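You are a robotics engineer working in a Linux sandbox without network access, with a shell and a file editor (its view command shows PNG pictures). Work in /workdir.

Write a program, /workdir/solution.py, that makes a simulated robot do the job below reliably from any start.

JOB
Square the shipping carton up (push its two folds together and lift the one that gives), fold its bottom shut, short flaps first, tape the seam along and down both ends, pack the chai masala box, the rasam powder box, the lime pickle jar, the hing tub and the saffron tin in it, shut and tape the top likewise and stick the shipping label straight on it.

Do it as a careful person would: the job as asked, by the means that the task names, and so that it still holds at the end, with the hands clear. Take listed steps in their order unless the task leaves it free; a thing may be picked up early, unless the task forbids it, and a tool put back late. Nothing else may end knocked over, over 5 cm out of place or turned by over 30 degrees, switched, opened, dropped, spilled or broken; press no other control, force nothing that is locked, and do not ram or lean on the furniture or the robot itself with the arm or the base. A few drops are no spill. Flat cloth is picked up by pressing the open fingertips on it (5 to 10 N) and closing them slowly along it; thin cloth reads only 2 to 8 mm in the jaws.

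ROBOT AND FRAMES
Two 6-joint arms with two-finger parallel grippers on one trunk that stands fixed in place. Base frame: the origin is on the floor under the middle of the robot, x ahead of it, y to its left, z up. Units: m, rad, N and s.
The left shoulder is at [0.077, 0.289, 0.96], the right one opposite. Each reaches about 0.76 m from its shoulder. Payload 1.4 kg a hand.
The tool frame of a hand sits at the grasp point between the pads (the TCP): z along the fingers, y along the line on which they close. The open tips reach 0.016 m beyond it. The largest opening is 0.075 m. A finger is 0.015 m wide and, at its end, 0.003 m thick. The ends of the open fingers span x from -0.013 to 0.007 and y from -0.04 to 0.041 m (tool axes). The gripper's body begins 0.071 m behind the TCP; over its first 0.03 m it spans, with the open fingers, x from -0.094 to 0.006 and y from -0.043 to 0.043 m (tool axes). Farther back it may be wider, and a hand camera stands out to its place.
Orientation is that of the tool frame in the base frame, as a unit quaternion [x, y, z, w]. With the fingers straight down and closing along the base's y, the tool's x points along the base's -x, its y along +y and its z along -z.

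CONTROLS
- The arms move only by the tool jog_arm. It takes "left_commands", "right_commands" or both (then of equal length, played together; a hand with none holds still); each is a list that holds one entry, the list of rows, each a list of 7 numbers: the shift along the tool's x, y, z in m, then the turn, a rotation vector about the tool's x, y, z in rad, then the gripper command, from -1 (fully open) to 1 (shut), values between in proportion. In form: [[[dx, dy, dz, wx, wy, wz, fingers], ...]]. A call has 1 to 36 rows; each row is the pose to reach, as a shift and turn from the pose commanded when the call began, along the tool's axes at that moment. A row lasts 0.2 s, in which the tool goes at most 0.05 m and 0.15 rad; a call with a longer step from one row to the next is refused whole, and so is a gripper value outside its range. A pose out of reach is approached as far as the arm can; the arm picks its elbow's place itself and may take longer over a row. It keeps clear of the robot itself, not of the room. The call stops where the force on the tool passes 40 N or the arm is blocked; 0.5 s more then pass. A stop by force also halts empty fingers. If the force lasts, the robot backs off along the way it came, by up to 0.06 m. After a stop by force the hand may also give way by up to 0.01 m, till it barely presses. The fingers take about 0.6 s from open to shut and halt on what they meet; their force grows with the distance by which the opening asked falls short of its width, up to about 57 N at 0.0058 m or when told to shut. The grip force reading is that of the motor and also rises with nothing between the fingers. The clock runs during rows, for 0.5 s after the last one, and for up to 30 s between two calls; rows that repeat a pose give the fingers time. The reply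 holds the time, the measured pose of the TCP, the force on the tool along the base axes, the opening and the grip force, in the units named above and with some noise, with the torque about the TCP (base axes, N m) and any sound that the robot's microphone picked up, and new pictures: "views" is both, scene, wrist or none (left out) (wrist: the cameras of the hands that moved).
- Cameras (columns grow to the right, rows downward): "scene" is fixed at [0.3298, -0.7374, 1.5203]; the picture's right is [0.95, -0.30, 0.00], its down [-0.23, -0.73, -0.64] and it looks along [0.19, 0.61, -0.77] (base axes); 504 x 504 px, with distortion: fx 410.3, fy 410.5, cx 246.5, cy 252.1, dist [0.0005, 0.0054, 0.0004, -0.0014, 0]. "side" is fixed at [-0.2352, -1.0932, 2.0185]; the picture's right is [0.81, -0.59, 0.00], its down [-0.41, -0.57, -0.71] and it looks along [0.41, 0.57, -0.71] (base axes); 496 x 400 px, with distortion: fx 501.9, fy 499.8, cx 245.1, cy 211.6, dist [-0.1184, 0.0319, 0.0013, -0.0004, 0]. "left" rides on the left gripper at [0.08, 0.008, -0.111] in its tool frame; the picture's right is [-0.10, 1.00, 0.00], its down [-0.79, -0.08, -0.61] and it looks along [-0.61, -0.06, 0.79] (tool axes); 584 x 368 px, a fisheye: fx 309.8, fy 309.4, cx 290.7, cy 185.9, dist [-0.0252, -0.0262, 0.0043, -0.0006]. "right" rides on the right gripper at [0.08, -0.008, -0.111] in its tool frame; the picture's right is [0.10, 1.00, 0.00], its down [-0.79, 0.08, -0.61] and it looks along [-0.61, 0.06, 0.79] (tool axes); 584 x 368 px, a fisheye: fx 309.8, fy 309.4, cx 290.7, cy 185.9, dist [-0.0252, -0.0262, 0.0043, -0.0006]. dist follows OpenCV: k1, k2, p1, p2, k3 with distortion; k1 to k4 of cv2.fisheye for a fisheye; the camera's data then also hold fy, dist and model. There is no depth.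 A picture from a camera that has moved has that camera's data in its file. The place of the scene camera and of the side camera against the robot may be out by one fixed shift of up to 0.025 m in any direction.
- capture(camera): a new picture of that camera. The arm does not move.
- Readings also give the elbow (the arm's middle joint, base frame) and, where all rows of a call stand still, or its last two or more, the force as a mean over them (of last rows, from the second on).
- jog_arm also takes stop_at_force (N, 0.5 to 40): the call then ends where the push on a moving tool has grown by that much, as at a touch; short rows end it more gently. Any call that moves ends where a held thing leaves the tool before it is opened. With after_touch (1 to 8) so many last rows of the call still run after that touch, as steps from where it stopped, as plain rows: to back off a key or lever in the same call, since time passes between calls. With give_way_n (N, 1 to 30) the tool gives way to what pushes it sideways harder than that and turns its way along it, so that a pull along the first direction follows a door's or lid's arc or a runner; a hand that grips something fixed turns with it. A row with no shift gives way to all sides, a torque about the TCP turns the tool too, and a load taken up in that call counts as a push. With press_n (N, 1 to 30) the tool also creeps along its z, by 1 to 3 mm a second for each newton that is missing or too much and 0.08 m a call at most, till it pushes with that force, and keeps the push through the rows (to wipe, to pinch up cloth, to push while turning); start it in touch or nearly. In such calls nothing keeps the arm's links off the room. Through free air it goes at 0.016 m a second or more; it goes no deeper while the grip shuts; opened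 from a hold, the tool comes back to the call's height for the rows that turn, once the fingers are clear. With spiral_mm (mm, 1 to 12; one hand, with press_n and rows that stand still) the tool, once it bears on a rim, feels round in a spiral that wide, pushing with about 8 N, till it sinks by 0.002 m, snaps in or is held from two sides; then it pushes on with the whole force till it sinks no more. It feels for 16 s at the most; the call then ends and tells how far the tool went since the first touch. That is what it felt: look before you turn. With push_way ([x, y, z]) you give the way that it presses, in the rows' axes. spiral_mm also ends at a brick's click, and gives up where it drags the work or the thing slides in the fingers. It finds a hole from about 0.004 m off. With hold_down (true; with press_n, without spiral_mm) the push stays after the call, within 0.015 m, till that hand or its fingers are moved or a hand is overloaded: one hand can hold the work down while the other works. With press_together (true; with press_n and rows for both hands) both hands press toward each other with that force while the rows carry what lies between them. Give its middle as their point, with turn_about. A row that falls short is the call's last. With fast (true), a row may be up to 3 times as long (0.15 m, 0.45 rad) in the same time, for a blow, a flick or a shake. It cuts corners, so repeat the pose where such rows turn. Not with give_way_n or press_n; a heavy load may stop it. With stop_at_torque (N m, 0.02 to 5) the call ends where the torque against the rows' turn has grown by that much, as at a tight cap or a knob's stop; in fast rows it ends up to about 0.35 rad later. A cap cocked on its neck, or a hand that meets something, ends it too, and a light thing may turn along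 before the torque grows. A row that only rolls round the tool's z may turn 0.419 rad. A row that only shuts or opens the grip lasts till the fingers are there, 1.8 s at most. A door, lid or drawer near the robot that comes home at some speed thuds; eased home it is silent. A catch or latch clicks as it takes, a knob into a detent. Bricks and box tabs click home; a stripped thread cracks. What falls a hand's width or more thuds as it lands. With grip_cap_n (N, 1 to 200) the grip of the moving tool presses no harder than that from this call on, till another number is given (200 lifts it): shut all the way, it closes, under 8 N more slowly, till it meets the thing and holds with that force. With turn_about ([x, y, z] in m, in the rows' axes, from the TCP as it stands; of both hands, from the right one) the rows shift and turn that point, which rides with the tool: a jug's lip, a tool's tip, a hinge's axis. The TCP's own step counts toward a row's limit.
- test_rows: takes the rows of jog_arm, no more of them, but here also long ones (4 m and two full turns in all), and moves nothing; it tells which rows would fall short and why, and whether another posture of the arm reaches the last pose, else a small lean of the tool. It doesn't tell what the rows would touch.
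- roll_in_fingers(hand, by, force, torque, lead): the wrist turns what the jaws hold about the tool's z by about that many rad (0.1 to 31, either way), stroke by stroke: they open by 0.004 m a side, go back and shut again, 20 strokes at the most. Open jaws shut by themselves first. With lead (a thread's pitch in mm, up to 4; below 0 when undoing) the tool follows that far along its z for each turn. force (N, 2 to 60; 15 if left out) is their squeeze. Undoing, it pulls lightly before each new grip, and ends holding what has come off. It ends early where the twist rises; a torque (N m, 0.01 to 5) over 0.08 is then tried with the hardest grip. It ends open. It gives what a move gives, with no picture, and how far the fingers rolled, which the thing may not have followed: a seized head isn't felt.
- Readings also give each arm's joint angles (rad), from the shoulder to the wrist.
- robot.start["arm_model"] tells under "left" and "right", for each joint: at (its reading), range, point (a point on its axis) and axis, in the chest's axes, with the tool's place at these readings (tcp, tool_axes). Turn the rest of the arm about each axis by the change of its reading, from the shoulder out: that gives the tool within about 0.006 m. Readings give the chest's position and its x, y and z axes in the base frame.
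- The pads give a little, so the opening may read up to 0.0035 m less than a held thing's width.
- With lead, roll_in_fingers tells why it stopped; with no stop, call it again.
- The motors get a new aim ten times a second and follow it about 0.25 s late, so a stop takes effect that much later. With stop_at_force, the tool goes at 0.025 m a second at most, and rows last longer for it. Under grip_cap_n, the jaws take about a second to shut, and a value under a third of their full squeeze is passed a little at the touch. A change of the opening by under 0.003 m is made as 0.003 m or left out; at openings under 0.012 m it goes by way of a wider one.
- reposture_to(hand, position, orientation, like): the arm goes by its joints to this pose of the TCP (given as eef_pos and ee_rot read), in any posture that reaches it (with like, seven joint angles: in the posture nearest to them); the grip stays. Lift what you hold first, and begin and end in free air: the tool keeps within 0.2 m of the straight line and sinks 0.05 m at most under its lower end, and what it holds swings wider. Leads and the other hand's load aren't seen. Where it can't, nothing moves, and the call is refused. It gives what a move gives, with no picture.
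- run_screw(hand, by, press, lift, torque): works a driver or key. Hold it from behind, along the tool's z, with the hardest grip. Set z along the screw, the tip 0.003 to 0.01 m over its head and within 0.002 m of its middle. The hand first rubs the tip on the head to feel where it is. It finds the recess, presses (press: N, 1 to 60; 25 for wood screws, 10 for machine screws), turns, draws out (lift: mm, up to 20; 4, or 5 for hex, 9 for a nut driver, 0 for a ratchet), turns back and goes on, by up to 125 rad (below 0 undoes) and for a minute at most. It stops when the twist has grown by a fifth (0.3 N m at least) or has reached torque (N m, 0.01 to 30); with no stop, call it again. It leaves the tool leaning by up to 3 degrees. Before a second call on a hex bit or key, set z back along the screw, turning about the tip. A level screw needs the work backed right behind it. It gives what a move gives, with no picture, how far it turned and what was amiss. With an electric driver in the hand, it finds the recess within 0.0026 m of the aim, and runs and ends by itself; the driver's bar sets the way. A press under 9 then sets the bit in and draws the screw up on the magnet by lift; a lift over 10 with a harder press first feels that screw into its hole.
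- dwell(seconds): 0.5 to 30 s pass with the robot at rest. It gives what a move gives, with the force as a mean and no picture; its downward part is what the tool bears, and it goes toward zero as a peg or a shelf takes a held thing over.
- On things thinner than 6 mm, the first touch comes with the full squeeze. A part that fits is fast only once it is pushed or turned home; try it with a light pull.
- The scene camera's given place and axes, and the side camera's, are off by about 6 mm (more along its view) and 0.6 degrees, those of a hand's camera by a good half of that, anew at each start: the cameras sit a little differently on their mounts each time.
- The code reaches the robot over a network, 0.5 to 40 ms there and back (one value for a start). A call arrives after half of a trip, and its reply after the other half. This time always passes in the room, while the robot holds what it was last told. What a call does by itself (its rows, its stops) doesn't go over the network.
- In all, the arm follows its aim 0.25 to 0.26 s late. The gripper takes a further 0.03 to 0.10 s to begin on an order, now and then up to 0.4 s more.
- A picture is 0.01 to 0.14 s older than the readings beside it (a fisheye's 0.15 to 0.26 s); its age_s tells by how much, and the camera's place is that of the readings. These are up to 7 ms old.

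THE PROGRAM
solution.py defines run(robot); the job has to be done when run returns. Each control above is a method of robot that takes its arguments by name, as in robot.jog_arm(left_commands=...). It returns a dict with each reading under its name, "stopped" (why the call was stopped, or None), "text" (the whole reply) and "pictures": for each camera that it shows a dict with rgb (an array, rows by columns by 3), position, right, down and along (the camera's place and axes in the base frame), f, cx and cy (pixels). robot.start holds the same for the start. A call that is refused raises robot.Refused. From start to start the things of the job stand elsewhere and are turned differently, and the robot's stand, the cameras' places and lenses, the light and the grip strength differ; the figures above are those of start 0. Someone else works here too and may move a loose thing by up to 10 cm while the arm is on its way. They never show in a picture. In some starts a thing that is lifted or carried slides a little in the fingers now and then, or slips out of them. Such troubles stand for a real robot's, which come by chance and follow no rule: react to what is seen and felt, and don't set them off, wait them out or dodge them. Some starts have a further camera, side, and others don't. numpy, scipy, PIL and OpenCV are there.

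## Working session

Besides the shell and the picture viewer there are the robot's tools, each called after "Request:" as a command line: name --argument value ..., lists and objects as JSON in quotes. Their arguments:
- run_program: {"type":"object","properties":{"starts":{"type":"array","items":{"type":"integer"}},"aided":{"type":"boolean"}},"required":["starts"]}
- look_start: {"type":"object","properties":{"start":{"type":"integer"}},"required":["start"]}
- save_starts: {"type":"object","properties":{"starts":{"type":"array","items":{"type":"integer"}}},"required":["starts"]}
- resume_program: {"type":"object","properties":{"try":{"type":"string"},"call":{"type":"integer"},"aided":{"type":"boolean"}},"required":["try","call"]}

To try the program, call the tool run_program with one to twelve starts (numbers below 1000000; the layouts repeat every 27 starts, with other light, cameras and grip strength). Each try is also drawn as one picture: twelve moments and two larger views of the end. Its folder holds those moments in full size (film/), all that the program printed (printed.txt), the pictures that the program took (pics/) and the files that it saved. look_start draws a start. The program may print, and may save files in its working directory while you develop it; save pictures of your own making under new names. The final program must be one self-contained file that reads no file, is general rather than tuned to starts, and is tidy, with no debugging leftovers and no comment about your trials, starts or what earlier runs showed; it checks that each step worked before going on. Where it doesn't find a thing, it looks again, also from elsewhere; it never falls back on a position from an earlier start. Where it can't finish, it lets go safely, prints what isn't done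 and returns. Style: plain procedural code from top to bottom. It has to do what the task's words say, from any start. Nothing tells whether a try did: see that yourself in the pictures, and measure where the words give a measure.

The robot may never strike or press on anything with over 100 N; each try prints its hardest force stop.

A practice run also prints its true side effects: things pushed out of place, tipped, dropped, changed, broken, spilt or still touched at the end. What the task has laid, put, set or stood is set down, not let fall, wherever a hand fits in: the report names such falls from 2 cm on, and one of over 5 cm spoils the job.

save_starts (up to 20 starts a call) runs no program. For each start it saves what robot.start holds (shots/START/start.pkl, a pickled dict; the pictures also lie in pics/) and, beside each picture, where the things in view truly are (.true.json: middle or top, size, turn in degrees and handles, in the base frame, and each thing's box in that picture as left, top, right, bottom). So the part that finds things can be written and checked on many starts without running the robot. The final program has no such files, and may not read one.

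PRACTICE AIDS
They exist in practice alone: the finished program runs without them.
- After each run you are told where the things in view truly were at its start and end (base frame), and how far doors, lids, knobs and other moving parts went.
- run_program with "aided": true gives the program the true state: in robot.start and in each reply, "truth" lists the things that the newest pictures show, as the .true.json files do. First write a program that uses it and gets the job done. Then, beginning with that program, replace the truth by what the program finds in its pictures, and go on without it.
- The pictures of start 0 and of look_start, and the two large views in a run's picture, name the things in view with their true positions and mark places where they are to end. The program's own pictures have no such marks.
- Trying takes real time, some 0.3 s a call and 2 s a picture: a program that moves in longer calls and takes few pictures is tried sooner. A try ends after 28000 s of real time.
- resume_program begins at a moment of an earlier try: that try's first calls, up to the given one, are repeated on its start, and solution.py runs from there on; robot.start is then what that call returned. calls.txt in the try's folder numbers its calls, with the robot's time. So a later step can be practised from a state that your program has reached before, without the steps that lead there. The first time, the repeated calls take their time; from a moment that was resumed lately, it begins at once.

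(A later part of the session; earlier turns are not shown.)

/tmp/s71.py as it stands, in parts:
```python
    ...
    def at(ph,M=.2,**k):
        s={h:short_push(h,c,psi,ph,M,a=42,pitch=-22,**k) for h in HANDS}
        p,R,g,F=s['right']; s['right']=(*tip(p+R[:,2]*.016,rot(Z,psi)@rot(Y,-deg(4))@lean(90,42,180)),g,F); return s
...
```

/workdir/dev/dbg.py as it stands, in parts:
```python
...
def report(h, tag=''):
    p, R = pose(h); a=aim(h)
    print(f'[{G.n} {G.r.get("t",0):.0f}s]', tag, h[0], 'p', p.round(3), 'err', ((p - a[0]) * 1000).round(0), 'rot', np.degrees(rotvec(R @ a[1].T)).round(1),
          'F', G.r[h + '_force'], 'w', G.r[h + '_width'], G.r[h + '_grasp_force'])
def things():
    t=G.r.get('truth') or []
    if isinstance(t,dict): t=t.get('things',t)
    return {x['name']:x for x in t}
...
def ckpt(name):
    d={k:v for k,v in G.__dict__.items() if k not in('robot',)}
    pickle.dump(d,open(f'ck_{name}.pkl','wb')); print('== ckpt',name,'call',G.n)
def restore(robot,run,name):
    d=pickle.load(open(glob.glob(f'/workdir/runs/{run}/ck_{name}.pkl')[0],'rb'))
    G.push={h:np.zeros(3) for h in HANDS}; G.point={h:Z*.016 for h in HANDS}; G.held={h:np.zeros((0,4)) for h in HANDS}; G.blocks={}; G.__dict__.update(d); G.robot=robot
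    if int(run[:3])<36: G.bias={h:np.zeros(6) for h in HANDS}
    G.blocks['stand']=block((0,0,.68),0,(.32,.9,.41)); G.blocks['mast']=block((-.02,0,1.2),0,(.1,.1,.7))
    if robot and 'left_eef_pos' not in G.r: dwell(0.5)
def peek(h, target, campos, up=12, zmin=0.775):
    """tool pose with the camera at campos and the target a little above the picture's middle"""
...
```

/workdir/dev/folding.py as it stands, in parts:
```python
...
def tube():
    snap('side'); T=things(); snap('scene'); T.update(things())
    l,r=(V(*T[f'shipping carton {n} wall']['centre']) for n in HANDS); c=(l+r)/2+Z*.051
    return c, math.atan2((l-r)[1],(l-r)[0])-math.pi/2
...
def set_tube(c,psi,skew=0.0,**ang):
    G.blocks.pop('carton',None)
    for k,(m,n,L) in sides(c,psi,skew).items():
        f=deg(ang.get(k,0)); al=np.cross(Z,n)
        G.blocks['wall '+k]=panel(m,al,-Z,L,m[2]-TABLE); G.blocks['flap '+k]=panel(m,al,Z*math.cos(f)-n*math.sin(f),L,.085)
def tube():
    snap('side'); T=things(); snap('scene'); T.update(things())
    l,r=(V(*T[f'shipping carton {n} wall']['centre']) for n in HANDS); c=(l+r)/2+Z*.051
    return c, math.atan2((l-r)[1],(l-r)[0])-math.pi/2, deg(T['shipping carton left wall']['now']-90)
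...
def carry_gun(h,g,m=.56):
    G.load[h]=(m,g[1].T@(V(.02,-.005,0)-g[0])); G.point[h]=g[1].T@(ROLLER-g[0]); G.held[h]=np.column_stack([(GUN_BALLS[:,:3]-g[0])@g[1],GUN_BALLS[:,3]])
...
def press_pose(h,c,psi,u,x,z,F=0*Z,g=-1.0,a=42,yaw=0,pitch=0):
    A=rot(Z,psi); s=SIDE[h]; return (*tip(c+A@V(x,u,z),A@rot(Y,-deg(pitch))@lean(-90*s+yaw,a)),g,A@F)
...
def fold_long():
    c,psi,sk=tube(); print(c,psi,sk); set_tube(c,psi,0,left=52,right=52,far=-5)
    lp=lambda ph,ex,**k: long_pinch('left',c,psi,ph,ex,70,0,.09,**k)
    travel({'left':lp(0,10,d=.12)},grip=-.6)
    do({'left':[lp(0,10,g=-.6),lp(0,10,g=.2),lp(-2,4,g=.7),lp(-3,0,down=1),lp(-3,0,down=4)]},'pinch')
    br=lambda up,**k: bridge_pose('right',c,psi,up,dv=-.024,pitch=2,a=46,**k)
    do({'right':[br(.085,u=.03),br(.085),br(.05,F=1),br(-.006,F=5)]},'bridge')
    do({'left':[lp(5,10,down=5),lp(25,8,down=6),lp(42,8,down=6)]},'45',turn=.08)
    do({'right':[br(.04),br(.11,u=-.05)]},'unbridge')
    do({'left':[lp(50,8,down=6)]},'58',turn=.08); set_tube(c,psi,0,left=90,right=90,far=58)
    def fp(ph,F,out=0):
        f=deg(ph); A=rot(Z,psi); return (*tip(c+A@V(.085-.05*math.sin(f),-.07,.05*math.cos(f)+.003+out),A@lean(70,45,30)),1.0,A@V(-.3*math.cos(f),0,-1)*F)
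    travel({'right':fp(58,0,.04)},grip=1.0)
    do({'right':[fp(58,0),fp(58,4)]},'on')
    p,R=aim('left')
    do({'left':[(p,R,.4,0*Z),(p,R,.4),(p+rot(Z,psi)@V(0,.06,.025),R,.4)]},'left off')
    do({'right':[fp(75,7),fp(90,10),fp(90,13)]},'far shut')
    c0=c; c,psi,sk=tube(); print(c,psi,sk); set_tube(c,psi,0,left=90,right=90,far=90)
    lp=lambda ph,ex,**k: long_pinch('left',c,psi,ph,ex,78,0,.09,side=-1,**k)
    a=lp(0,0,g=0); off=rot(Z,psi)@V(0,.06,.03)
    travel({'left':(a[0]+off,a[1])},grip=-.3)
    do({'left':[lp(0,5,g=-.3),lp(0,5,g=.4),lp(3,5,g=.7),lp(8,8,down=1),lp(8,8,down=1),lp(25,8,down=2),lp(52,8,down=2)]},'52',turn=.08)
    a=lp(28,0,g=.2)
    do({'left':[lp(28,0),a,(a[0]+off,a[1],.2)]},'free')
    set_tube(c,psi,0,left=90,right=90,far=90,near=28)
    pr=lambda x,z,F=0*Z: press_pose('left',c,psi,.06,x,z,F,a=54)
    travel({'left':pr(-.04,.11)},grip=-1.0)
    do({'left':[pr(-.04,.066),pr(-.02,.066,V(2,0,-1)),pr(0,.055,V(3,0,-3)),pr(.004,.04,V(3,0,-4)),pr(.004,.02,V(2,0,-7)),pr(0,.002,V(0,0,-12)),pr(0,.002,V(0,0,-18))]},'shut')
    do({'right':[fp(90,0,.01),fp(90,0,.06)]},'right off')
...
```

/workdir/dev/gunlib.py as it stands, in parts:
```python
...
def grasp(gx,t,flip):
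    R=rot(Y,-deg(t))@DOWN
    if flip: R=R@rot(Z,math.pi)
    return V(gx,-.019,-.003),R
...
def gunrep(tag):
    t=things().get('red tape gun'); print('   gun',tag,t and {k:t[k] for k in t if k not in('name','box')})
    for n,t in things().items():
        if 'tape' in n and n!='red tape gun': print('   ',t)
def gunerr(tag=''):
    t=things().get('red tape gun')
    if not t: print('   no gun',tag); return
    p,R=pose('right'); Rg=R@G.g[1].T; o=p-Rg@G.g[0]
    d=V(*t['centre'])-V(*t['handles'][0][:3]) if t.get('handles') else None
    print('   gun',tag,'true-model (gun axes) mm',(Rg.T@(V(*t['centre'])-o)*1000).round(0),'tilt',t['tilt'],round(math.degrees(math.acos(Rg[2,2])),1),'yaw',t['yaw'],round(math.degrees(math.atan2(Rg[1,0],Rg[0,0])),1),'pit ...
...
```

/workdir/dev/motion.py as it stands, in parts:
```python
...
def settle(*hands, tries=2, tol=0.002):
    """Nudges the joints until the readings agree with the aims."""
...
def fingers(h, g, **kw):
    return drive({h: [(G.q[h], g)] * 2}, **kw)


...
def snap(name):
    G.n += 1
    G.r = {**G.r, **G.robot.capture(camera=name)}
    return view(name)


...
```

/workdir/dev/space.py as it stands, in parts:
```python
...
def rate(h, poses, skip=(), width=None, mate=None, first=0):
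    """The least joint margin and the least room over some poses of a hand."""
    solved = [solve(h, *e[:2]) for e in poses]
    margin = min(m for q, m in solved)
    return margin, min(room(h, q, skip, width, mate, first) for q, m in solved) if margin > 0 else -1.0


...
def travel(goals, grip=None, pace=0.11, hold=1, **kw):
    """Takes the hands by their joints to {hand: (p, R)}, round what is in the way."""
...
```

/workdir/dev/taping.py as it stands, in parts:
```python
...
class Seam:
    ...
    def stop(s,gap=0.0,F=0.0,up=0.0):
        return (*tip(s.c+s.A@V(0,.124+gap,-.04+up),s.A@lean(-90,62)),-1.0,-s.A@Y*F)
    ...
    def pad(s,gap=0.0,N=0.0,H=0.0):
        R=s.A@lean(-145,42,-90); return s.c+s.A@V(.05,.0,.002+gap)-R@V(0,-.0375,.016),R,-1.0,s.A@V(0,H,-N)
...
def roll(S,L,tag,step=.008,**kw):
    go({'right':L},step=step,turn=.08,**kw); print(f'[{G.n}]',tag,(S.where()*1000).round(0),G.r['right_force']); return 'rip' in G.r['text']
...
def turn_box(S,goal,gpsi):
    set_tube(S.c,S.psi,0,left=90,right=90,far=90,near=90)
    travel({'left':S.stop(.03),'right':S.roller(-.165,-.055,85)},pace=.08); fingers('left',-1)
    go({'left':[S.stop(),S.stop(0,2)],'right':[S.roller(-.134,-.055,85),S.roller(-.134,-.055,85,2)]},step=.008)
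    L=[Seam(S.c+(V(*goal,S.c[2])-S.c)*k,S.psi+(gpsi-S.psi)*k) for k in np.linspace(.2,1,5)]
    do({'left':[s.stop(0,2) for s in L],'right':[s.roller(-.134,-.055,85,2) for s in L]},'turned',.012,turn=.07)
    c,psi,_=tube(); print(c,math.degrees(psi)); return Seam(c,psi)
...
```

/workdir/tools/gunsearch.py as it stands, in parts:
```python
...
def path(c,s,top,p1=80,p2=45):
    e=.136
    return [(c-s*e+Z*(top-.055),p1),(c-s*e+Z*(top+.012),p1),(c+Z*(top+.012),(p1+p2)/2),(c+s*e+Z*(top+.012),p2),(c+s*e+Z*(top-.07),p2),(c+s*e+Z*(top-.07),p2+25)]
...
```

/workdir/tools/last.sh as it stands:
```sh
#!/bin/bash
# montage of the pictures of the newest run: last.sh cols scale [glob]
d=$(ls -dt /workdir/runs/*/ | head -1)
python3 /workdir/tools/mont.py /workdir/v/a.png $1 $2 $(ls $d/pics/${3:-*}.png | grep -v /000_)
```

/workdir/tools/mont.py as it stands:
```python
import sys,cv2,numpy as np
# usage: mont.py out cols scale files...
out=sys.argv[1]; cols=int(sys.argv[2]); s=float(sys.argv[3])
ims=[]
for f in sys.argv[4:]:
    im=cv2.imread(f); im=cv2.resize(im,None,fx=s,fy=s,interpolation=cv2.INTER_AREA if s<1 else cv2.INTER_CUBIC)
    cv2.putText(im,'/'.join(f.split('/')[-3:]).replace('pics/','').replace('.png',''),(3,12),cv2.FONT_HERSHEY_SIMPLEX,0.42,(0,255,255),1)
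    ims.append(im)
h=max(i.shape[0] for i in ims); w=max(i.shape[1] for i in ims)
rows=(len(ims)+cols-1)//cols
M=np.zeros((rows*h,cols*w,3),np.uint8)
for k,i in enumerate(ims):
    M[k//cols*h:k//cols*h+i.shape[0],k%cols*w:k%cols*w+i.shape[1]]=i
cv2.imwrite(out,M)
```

View /workdir/v/a.png

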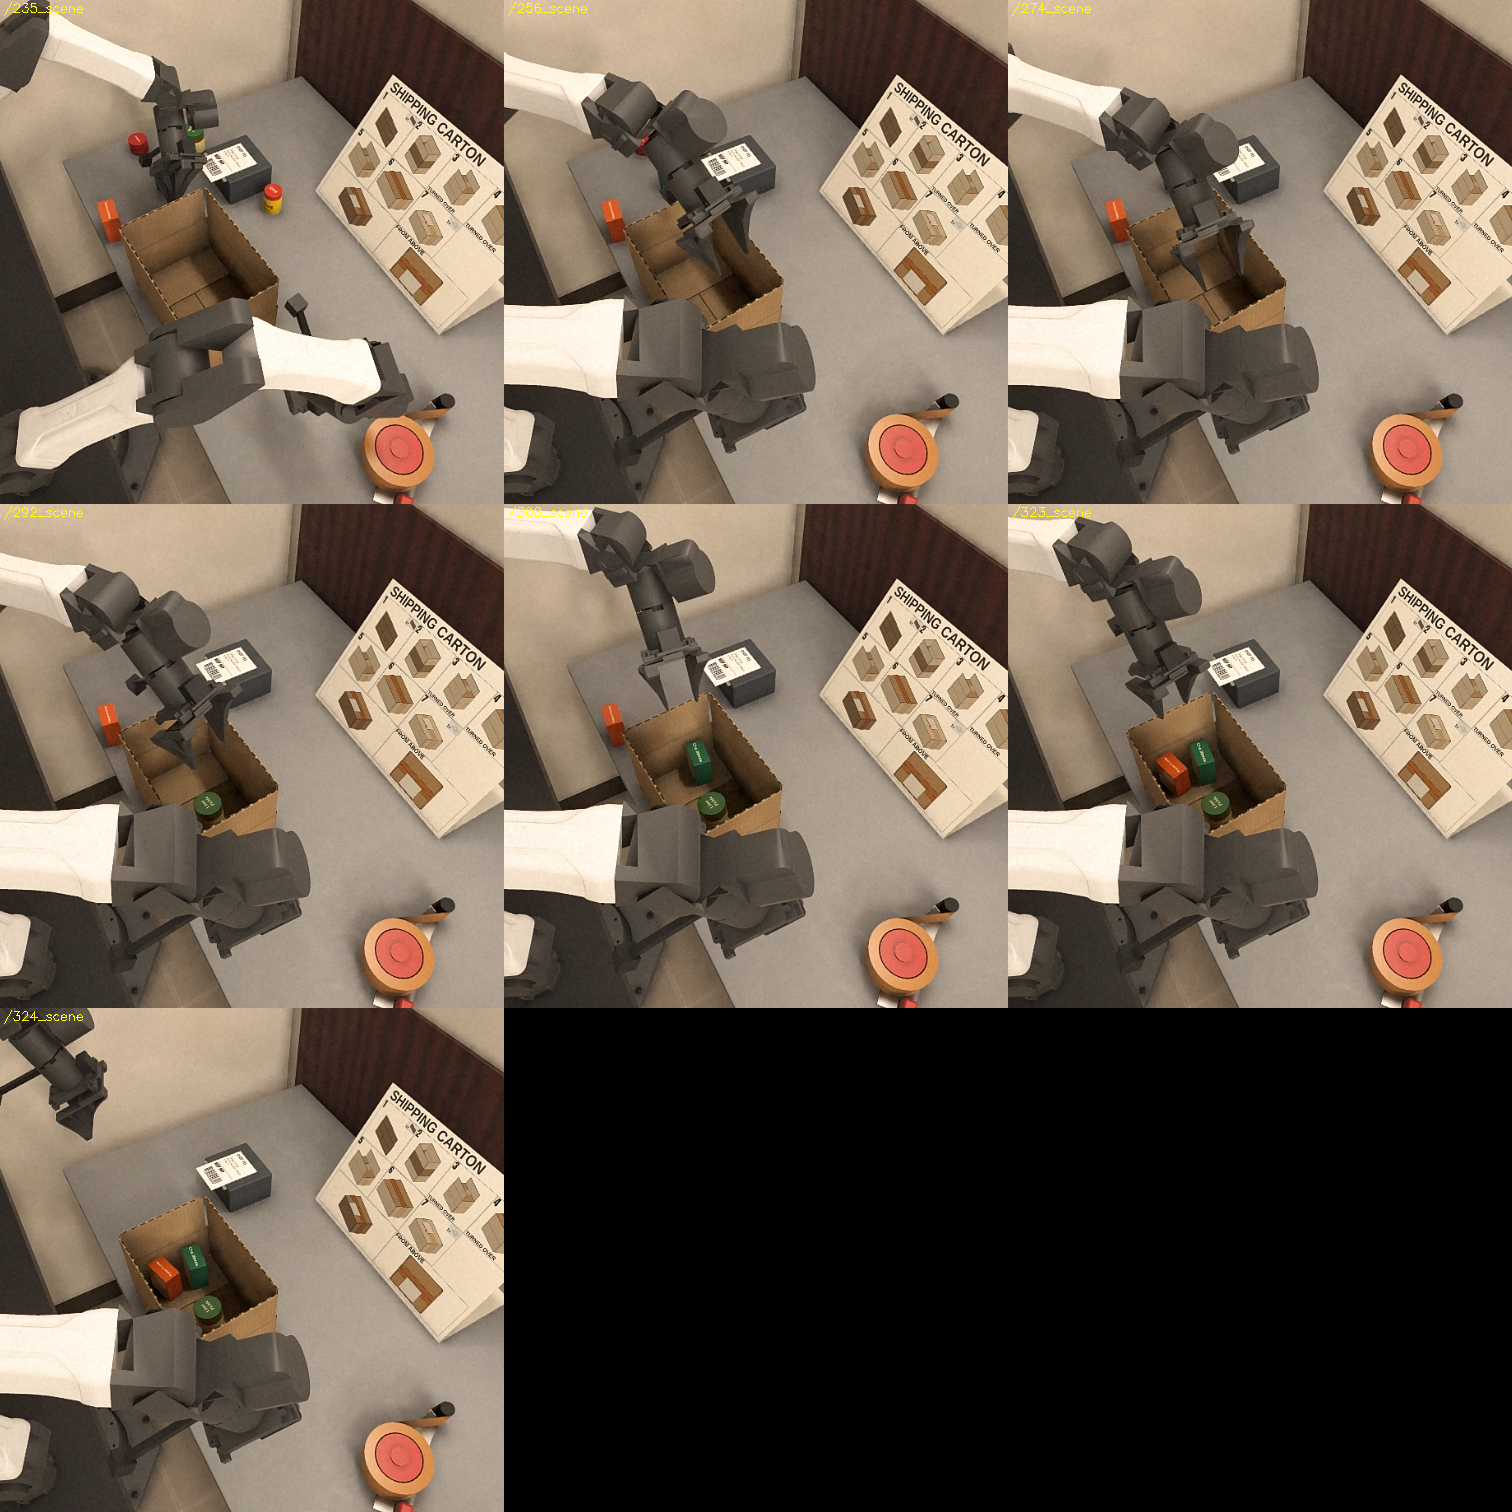

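```bash
cd /workdir; cat > tools/s1.py <<'EOF'
import sys; sys.path.insert(0, '/workdir/dev')
from packing import *
restore(None,'071_start5','tshut'); print(G.blocks.keys())
G.g=grasp(-.052,30,1); carry_gun('right',G.g,.36)
for z in (.843,.927):
 for c,psi in (((.40,-.12),0),((.44,-.12),0),((.44,-.10),45),((.44,-.10),58),((.47,-.10),58),((.44,-.15),58),((.47,-.15),58),((.47,-.15),50)):
  S=Seam(V(*c,z),deg(psi)); at=S.roller; set_tube(S.c,S.psi,0,left=90,right=90,far=90,near=90)
  sk=[k for k in G.blocks if k[:4] in('wall','flap') or k in('gun','table')]
  R=[at(-.165,-.055,85),at(-.134,-.06,85),at(-.138,.024,74),at(-.1,.014,85),at(0,.014,65),at(.114,.014,42),at(.145,.018,40),at(.134,-.065,40),at(.16,.09,70)]
  print(z,c,psi,'R',[round(float(rate('right',[e],sk)[0]),2) for e in R],'room',round(min(rate('right',[e],sk)[1] for e in R),3),'L',[np.round(rate('left',[e],sk),2).tolist() for e in (S.stop(.03),S.stop(),S.pad())])
EOF
python tools/s1.py
```

```text
dict_keys(['table', 'wall', 'stand', 'poster', 'feeder', 'wall left', 'flap left', 'wall right', 'flap right', 'wall far', 'flap far', 'wall near', 'flap near', 'gun', 'mast'])
0.843 (0.4, -0.12) 0 R [0.56, 0.55, 0.91, 0.86, 0.58, -0.51, -0.91, -0.58, -0.21] room -1.0 L [[0.56, 0.09], [0.6, 0.09], [-1.48, -1.0]]
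0.843 (0.44, -0.12) 0 R [0.67, 0.67, 1.0, 0.95, 0.64, -0.54, -0.93, -0.6, -0.3] room -1.0 L [[0.54, 0.06], [0.58, 0.06], [-1.83, -1.0]]
0.843 (0.44, -0.1) 45 R [0.9, 0.95, 1.13, 1.0, 0.93, 0.6, 0.52, 0.54, 1.0] room 0.013 L [[0.37, 0.04], [0.5, 0.05], [0.35, 0.04]]
0.843 (0.44, -0.1) 58 R [0.76, 0.78, 0.92, 0.82, 0.87, 0.68, 0.64, 0.54, 1.02] room -0.003 L [[0.46, -0.0], [0.57, 0.02], [0.9, 0.03]]
0.843 (0.47, -0.1) 58 R [0.76, 0.78, 0.92, 0.82, 0.95, 0.68, 0.73, 0.53, 1.05] room -0.002 L [[0.52, 0.03], [0.64, 0.05], [0.77, 0.02]]
0.843 (0.44, -0.15) 58 R [0.68, 0.7, 0.82, 0.73, 0.81, 0.52, 0.58, 0.34, 0.97] room -0.002 L [[0.66, -0.0], [0.77, 0.02], [0.87, 0.06]]
0.843 (0.47, -0.15) 58 R [0.69, 0.71, 0.82, 0.73, 0.89, 0.52, 0.57, 0.34, 1.01] room -0.002 L [[0.71, 0.03], [0.83, 0.05], [0.56, 0.06]]
0.843 (0.47, -0.15) 50 R [0.76, 0.79, 0.93, 0.83, 0.9, 0.69, 0.66, 0.55, 1.03] room 0.017 L [[0.64, 0.05], [0.75, 0.06], [-0.15, -1.0]]
0.927 (0.4, -0.12) 0 R [0.88, 0.87, 0.83, 0.87, 0.57, -0.86, -1.23, -0.8, -0.78] room -1.0 L [[0.56, 0.13], [0.6, 0.14], [-1.62, -1.0]]
0.927 (0.44, -0.12) 0 R [0.98, 0.97, 0.89, 0.93, 0.64, -0.88, -1.25, -0.83, -0.85] room -1.0 L [[0.54, 0.1], [0.58, 0.11], [-1.96, -1.0]]
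0.927 (0.44, -0.1) 45 R [0.9, 0.95, 0.92, 0.85, 1.1, 0.61, 0.52, 0.54, 0.64] room 0.016 L [[0.46, 0.04], [0.57, 0.06], [-0.1, -1.0]]
0.927 (0.44, -0.1) 58 R [0.76, 0.78, 0.79, 0.67, 1.08, 0.76, 0.64, 0.67, 0.69] room -0.003 L [[0.54, -0.0], [0.65, 0.02], [0.72, 0.11]]
0.927 (0.47, -0.1) 58 R [0.56, 0.78, 0.74, 0.58, 1.1, 0.86, 0.73, 0.72, 0.72] room -0.002 L [[0.6, 0.03], [0.71, 0.05], [0.55, 0.1]]
0.927 (0.44, -0.15) 58 R [0.68, 0.7, 0.72, 0.56, 1.03, 0.79, 0.64, 0.56, 0.66] room -0.002 L [[0.73, -0.0], [0.84, 0.02], [0.67, 0.12]]
0.927 (0.47, -0.15) 58 R [0.44, 0.71, 0.66, 0.47, 1.05, 0.83, 0.75, 0.55, 0.69] room -0.002 L [[0.78, 0.03], [0.9, 0.05], [0.21, 0.12]]
0.927 (0.47, -0.15) 50 R [0.76, 0.79, 0.79, 0.66, 1.09, 0.78, 0.66, 0.68, 0.7] room 0.017 L [[0.71, 0.05], [0.83, 0.08], [-0.32, -1.0]]
```

```bash
cd /workdir; cat > solution.py <<'EOF'
import sys; sys.path.insert(0, '/workdir/dev')
from packing import *
def run(robot):
    restore(robot,'071_start5','tshut'); h='right'
    c,psi,_=tube(); S=Seam(c,psi); at=S.roller; set_tube(c,psi,0,left=90,right=90,far=90,near=90)
    t=things()['red tape gun']; o=(V(*t['centre']),rot(Z,deg(t['yaw']))); g=grasp(-.052,30,1); G.o=o
    travel({h:on(o,g,Z*.1)},grip=-.3,views='both')
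    go({h:[on(o,g,Z*.04)]}); settle(h); snap('right'); go({h:[on(o,g)]},step=.015); settle(h)
    fingers(h,1.0); report(h,'grip'); G.blocks.pop('gun')
    carry_gun(h,g,.36); G.g=g
    go({h:[on(o,g,Z*.05)]*2},step=.01,views='both'); gunerr('lift')
    travel({h:at(-.17,.03,85)},pace=.08); settle(h); snap('scene'); gunerr('up')
    go({h:[at(-.10,.04,85)]},step=.02); settle(h); snap('scene'); gunerr('hover')
    roll(S,[at(-.10,.014,85),at(-.10,.014,85,0,5),at(-.10,.014,85,0,10),at(-.10,.014,85,0,10),at(-.01,.014,85,2,10)],'tack',views='scene'); gunerr()
    roll(S,[at(-.01,.014,85,0,4),at(-.01,.02,85),at(-.02,.06,85),at(-.1,.09,85),at(-.17,.06,85)],'off',.02,views='scene'); gunerr()
    pr=lambda z,F=0: press_pose('left',c,psi,.085,0,z,-Z*F,a=54)
    do({'left':[pr(.002,5),pr(.004),pr(.06)]},'left off')
    G.box=(c,psi); ckpt('ttack')
    tgt=c+S.A@V(0,-.17,.06)
    travel({'left':peek('left',tgt,c+S.A@V(0,.05,.13))}); settle('left'); snap('left'); gunerr('left')
    S=turn_box(S,(.44,-.11),deg(56)); G.box=(S.c,S.psi); gunerr(); ckpt('tturned')
EOF
```

```text
(no output)
```

Request:
resume_program --try "071_start5" --call 301 --aided true

```text
start 5: the program crashed; ended at 657 s after 2 calls; force stops 0; side effects: order carton back top is still touched; order carton front top is still touched; picture: runs/072_start5/film.png
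truly, at the start (base frame, m): shipping carton middle [0.478, -0.105, 0.742], turned -90.0 degrees; chai masala box middle [0.479, 0.19, 0.777], turned -68.0 degrees; shipping carton inside top [0.433, -0.105, 0.828], turned -90.0 degrees; rasam powder box middle [0.333, 0.112, 0.777], turned 81.0 degrees; lime pickle jar middle [0.588, 0.282, 0.775], turned -138.0 degrees; hing tub middle [0.658, 0.027, 0.771], turned -71.0 degrees; saffron tin middle [0.469, 0.352, 0.758], turned 96.0 degrees; shipping label middle [0.603, 0.14, 0.815], turned -90.0 degrees; shipping carton left bottom flap middle [0.388, -0.07, 0.749], turned to 0.0 degrees (shut 90.0, open 0.0); shipping carton front bottom flap middle [0.384, -0.105, 0.742], turned to 0.0 degrees (shut 90.0, open 0.0); shipping carton left wall middle [0.478, -0.07, 0.749], turned to 2.0 degrees (shut 90.0, open 0.0); shipping carton back bottom flap middle [0.384, -0.275, 0.752], turned to 0.0 degrees (shut 90.0, open 0.0); shipping carton right bottom flap middle [0.388, -0.31, 0.745], turned to -0.0 degrees (shut 90.0, open 0.0); shipping carton back wall middle [0.478, -0.275, 0.752], turned to 178.0 degrees (shut 90.0, open 0.0); label feeder middle [0.629, 0.14, 0.777], turned -90.0 degrees; shipping carton left top flap middle [0.568, -0.07, 0.749], turned to 0.0 degrees (shut 90.0, open 0.0)
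truly, at the end (base frame, m): shipping carton middle [0.482, -0.108, 0.792], turned -85.0 degrees; hing tub middle [0.44, -0.21, 0.778], turned -147.0 degrees; saffron tin middle [0.38, -0.214, 0.765], turned -54.0 degrees; shipping label middle [0.603, 0.14, 0.815], turned -90.0 degrees; shipping carton left top flap middle [0.389, -0.038, 0.839], turned to 90.0 degrees (shut 90.0, open 0.0); shipping carton left wall middle [0.385, 0.005, 0.792], turned to 89.4 degrees (shut 90.0, open 0.0); shipping carton back top flap middle [0.352, -0.121, 0.843], turned to 90.3 degrees (shut 90.0, open 0.0); shipping carton front top flap middle [0.439, -0.112, 0.843], turned to 90.3 degrees (shut 90.0, open 0.0); shipping carton back wall middle [0.309, -0.125, 0.792], turned to 90.6 degrees (shut 90.0, open 0.0); shipping carton right top flap middle [0.402, -0.195, 0.839], turned to 90.0 degrees (shut 90.0, open 0.0); shipping carton back bottom flap middle [0.352, -0.121, 0.742], turned to 90.0 degrees (shut 90.0, open 0.0); shipping carton right bottom flap middle [0.402, -0.195, 0.745], turned to 89.7 degrees (shut 90.0, open 0.0); shipping carton right wall middle [0.405, -0.238, 0.792], turned to 89.4 degrees (shut 90.0, open 0.0); label feeder middle [0.629, 0.14, 0.777], turned -90.0 degrees
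truly, parts that move: shipping carton left bottom flap turns from 90 (shut) to 0 (open) degrees: 0 at the start, 0 to 89.8 on the way, 89.7 at the end; shipping carton front bottom flap turns from 90 (shut) to 0 (open) degrees: 0 at the start, 0 to 90 on the way, 90 at the end; shipping carton left wall turns from 90 (shut) to 0 (open) degrees: 2 at the start, 2 to 89.5 on the way, 89.4 at the end; shipping carton back bottom flap turns from 90 (shut) to 0 (open) degrees: 0 at the start, 0 to 90 on the way, 90 at the end; shipping carton right bottom flap turns from 90 (shut) to 0 (open) degrees: -0 at the start, -0 to 89.7 on the way, 89.7 at the end; shipping carton back wall turns from 90 (shut) to 0 (open) degrees: 178 at the start, 90.5 to 178 on the way, 90.6 at the end; shipping carton left top flap turns from 90 (shut) to 0 (open) degrees: 0 at the start, -1 to 90 on the way, 90 at the end; shipping carton right top flap turns from 90 (shut) to 0 (open) degrees: -1.4 at the start, -1.4 to 90 on the way, 90 at the end
Traceback (most recent call last):
  File "solution.py", line 6, in run
    t=things()['red tape gun']; o=(V(*t['centre']),rot(Z,deg(t['yaw']))); g=grasp(-.052,30,1); G.o=o
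      ~~~~~~~~^^^^^^^^^^^^^^^^
KeyError: 'red tape gun'
```

```bash
cd /workdir; cat > tools/pr.sh <<'EOF'
#!/bin/bash
d=$(ls -d runs/* | tail -1); sed -e 's/[a-z]* B=90 //g; s/[a-z]* wall=[0-9]* //g' ${1:-$d}/printed.txt
EOF
chmod +x tools/*.py tools/*.sh; tools/pr.sh; tools/last.sh 3 1
```

```text
Traceback (most recent call last):
  File "solution.py", line 6, in run
    t=things()['red tape gun']; o=(V(*t['centre']),rot(Z,deg(t['yaw']))); g=grasp(-.052,30,1); G.o=o
      ~~~~~~~~^^^^^^^^^^^^^^^^
KeyError: 'red tape gun'
```

View /workdir/v/a.png

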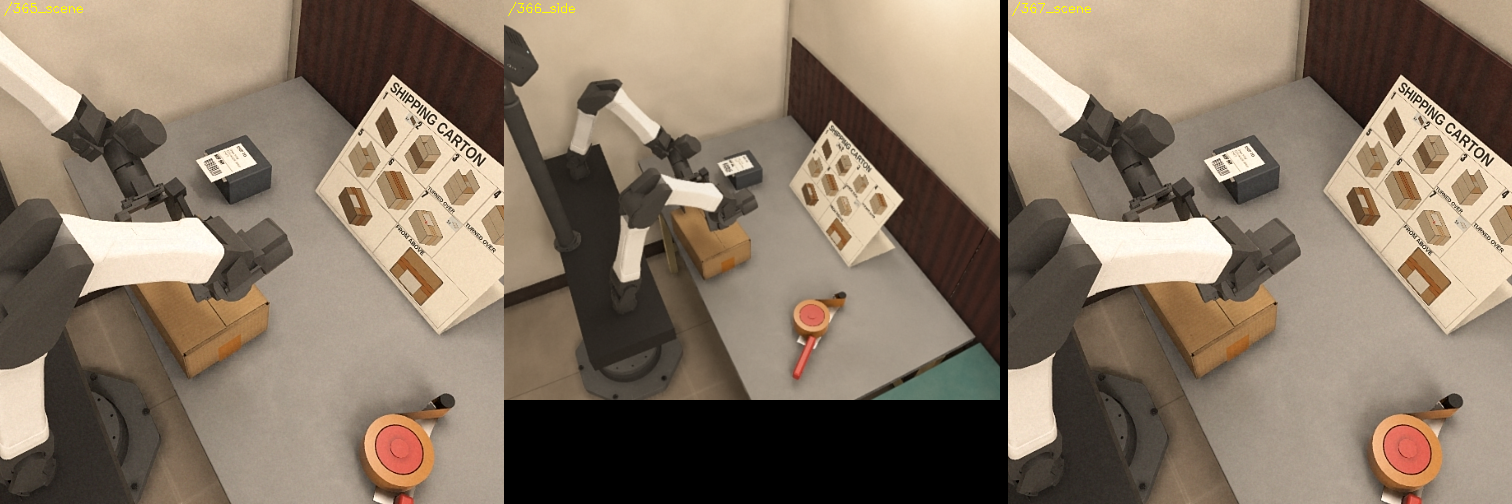

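```bash
cd /workdir; sed -i "s/t=things()\['red tape gun'\]; o=(V(\*t\['centre'\]),rot(Z,deg(t\['yaw'\])))/o=(V(.53,-.56,.769),rot(Z,deg(39)))/" solution.py; grep -c "o=(V(.53" solution.py
```

```text
1
```

Request:
resume_program --try "071_start5" --call 301 --aided true

```text
start 5: the program ran to its end; ended at 706 s after 31 calls; force stops 0; side effects: order carton left is still touched; order gun is still touched; picture: runs/073_start5/film.png
truly, at the start (base frame, m): shipping carton middle [0.478, -0.105, 0.742], turned -90.0 degrees; chai masala box middle [0.479, 0.19, 0.777], turned -68.0 degrees; shipping carton inside top [0.433, -0.105, 0.828], turned -90.0 degrees; rasam powder box middle [0.333, 0.112, 0.777], turned 81.0 degrees; lime pickle jar middle [0.588, 0.282, 0.775], turned -138.0 degrees; hing tub middle [0.658, 0.027, 0.771], turned -71.0 degrees; saffron tin middle [0.469, 0.352, 0.758], turned 96.0 degrees; shipping label middle [0.603, 0.14, 0.815], turned -90.0 degrees; shipping carton left bottom flap middle [0.388, -0.07, 0.749], turned to 0.0 degrees (shut 90.0, open 0.0); shipping carton front bottom flap middle [0.384, -0.105, 0.742], turned to 0.0 degrees (shut 90.0, open 0.0); shipping carton left wall middle [0.478, -0.07, 0.749], turned to 2.0 degrees (shut 90.0, open 0.0); shipping carton back bottom flap middle [0.384, -0.275, 0.752], turned to 0.0 degrees (shut 90.0, open 0.0); shipping carton right bottom flap middle [0.388, -0.31, 0.745], turned to -0.0 degrees (shut 90.0, open 0.0); shipping carton back wall middle [0.478, -0.275, 0.752], turned to 178.0 degrees (shut 90.0, open 0.0); label feeder middle [0.629, 0.14, 0.777], turned -90.0 degrees; shipping carton left top flap middle [0.568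, -0.07, 0.749], turned to 0.0 degrees (shut 90.0, open 0.0)
truly, at the end (base frame, m): shipping carton middle [0.486, -0.067, 0.792], turned -44.0 degrees; shipping carton inside top [0.426, -0.13, 0.748], turned -44.0 degrees; shipping label middle [0.603, 0.14, 0.815], turned -90.0 degrees; shipping carton left top flap middle [0.37, -0.075, 0.839], turned to 89.9 degrees (shut 90.0, open 0.0); red tape gun middle [0.576, -0.222, 0.921], turned -73.0 degrees; shipping carton back top flap middle [0.397, -0.162, 0.843], turned to 90.2 degrees (shut 90.0, open 0.0); shipping carton front top flap middle [0.456, -0.098, 0.843], turned to 90.2 degrees (shut 90.0, open 0.0); shipping carton right top flap middle [0.483, -0.185, 0.839], turned to 89.9 degrees (shut 90.0, open 0.0); shipping carton back wall middle [0.367, -0.193, 0.792], turned to 90.6 degrees (shut 90.0, open 0.0); shipping carton right wall middle [0.514, -0.215, 0.792], turned to 89.4 degrees (shut 90.0, open 0.0); carton leaflet middle [0.867, -0.19, 0.873], turned -90.0 degrees; label feeder middle [0.629, 0.14, 0.777], turned -90.0 degrees
truly, parts that move: shipping carton left bottom flap turns from 90 (shut) to 0 (open) degrees: 0 at the start, 0 to 89.7 on the way, 89.7 at the end; shipping carton front bottom flap turns from 90 (shut) to 0 (open) degrees: 0 at the start, 0 to 90 on the way, 90 at the end; shipping carton left wall turns from 90 (shut) to 0 (open) degrees: 2 at the start, 2 to 89.4 on the way, 89.4 at the end; shipping carton back bottom flap turns from 90 (shut) to 0 (open) degrees: 0 at the start, 0 to 90 on the way, 90 at the end; shipping carton right bottom flap turns from 90 (shut) to 0 (open) degrees: -0 at the start, -0 to 89.7 on the way, 89.7 at the end; shipping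 carton back wall turns from 90 (shut) to 0 (open) degrees: 178 at the start, 90.6 to 178 on the way, 90.6 at the end; shipping carton left top flap turns from 90 (shut) to 0 (open) degrees: 0 at the start, 0 to 90 on the way, 89.9 at the end; shipping carton back top flap turns from 90 (shut) to 0 (open) degrees: 90.3 at the start, 90.2 to 90.3 on the way, 90.2 at the end
[311 668s] grip r p [ 0.503 -0.61   0.765] err [ 2. -2. -1.] rot [-0.9 -0.4  0.2] F [-2.6, 0.9, 4.0] w 0.0219 58.7
   gun lift true-model (gun axes) mm [-1. -0.  1.] tilt 2 1.5 yaw 39.0 39.3 pitch 1 handle [93. 16.  6.]
   gun up true-model (gun axes) mm [8. 1. 9.] tilt 87 90.4 yaw -117.0 -80.3 pitch 85 handle [94. 18.  6.]
   gun hover true-model (gun axes) mm [ 8. -0.  8.] tilt 88 90.7 yaw -115.0 -77.3 pitch 86 handle [94. 18.  5.]
   note 320 ['heard: rip, rip, rip']
[320] tack [ 6.  4. 19.] [-2.4, -4.3, 3.8]
   gun  true-model (gun axes) mm [6. 2. 6.] tilt 88 91.1 yaw -116.0 -62.7 pitch 87 handle [94. 18.  5.]
   note 321 ['heard: snap']
[321] off [  -3. -171.   57.] [3.6, 0.1, -0.2]
   gun  true-model (gun axes) mm [7. 1. 8.] tilt 86 89.3 yaw -124.0 -94.7 pitch 85 handle [93. 18.  5.]
[322 690s] left off back T=90 back wall=91 front B=90 front T=90 left B=90 left T=90 left wall=89 right B=90 right T=90 right wall=89 carton:[0.482, -0.108, 0.792] yaw -85.0 tilt 90
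[322 690s]  l p [ 0.386 -0.02   0.915] err [-1. -1.  3.] rot [-1.5  0.2 -1.1] F [-0.9, 0.1, -2.0] w 0.0745 0.1
== ckpt ttack call 322
   gun left true-model (gun axes) mm [7. 1. 9.] tilt 87 89.8 yaw -120.0 -87.5 pitch 85 handle [93. 18.  6.]
[330 706s] turned back T=90 back wall=91 front B=90 front T=90 left T=90 right B=90 right T=90 right wall=89 carton:[0.486, -0.067, 0.792] yaw -44.0 tilt 90
[330 706s]  l p [ 0.322 -0.035  0.809] err [-4. -3. -1.] rot [-0.3  0.2 -1.7] F [-4.7, 5.7, 3.6] w 0.0745 0.2
[330 706s]  r p [ 0.563 -0.195  0.977] err [-1. -5. -6.] rot [-0.3  0.6 -1.3] F [-5.3, -0.9, -5.8] w 0.0219 58.9
[ 0.545  -0.0059  0.843 ] 46.0
   gun  true-model (gun axes) mm [ 6.  2. 11.] tilt 86 89.4 yaw -73.0 -42.8 pitch 85 handle [93. 18.  6.]
== ckpt tturned call 332
```

```bash
cd /workdir; tools/last.sh 4 .8
```

```text
(no output)
```

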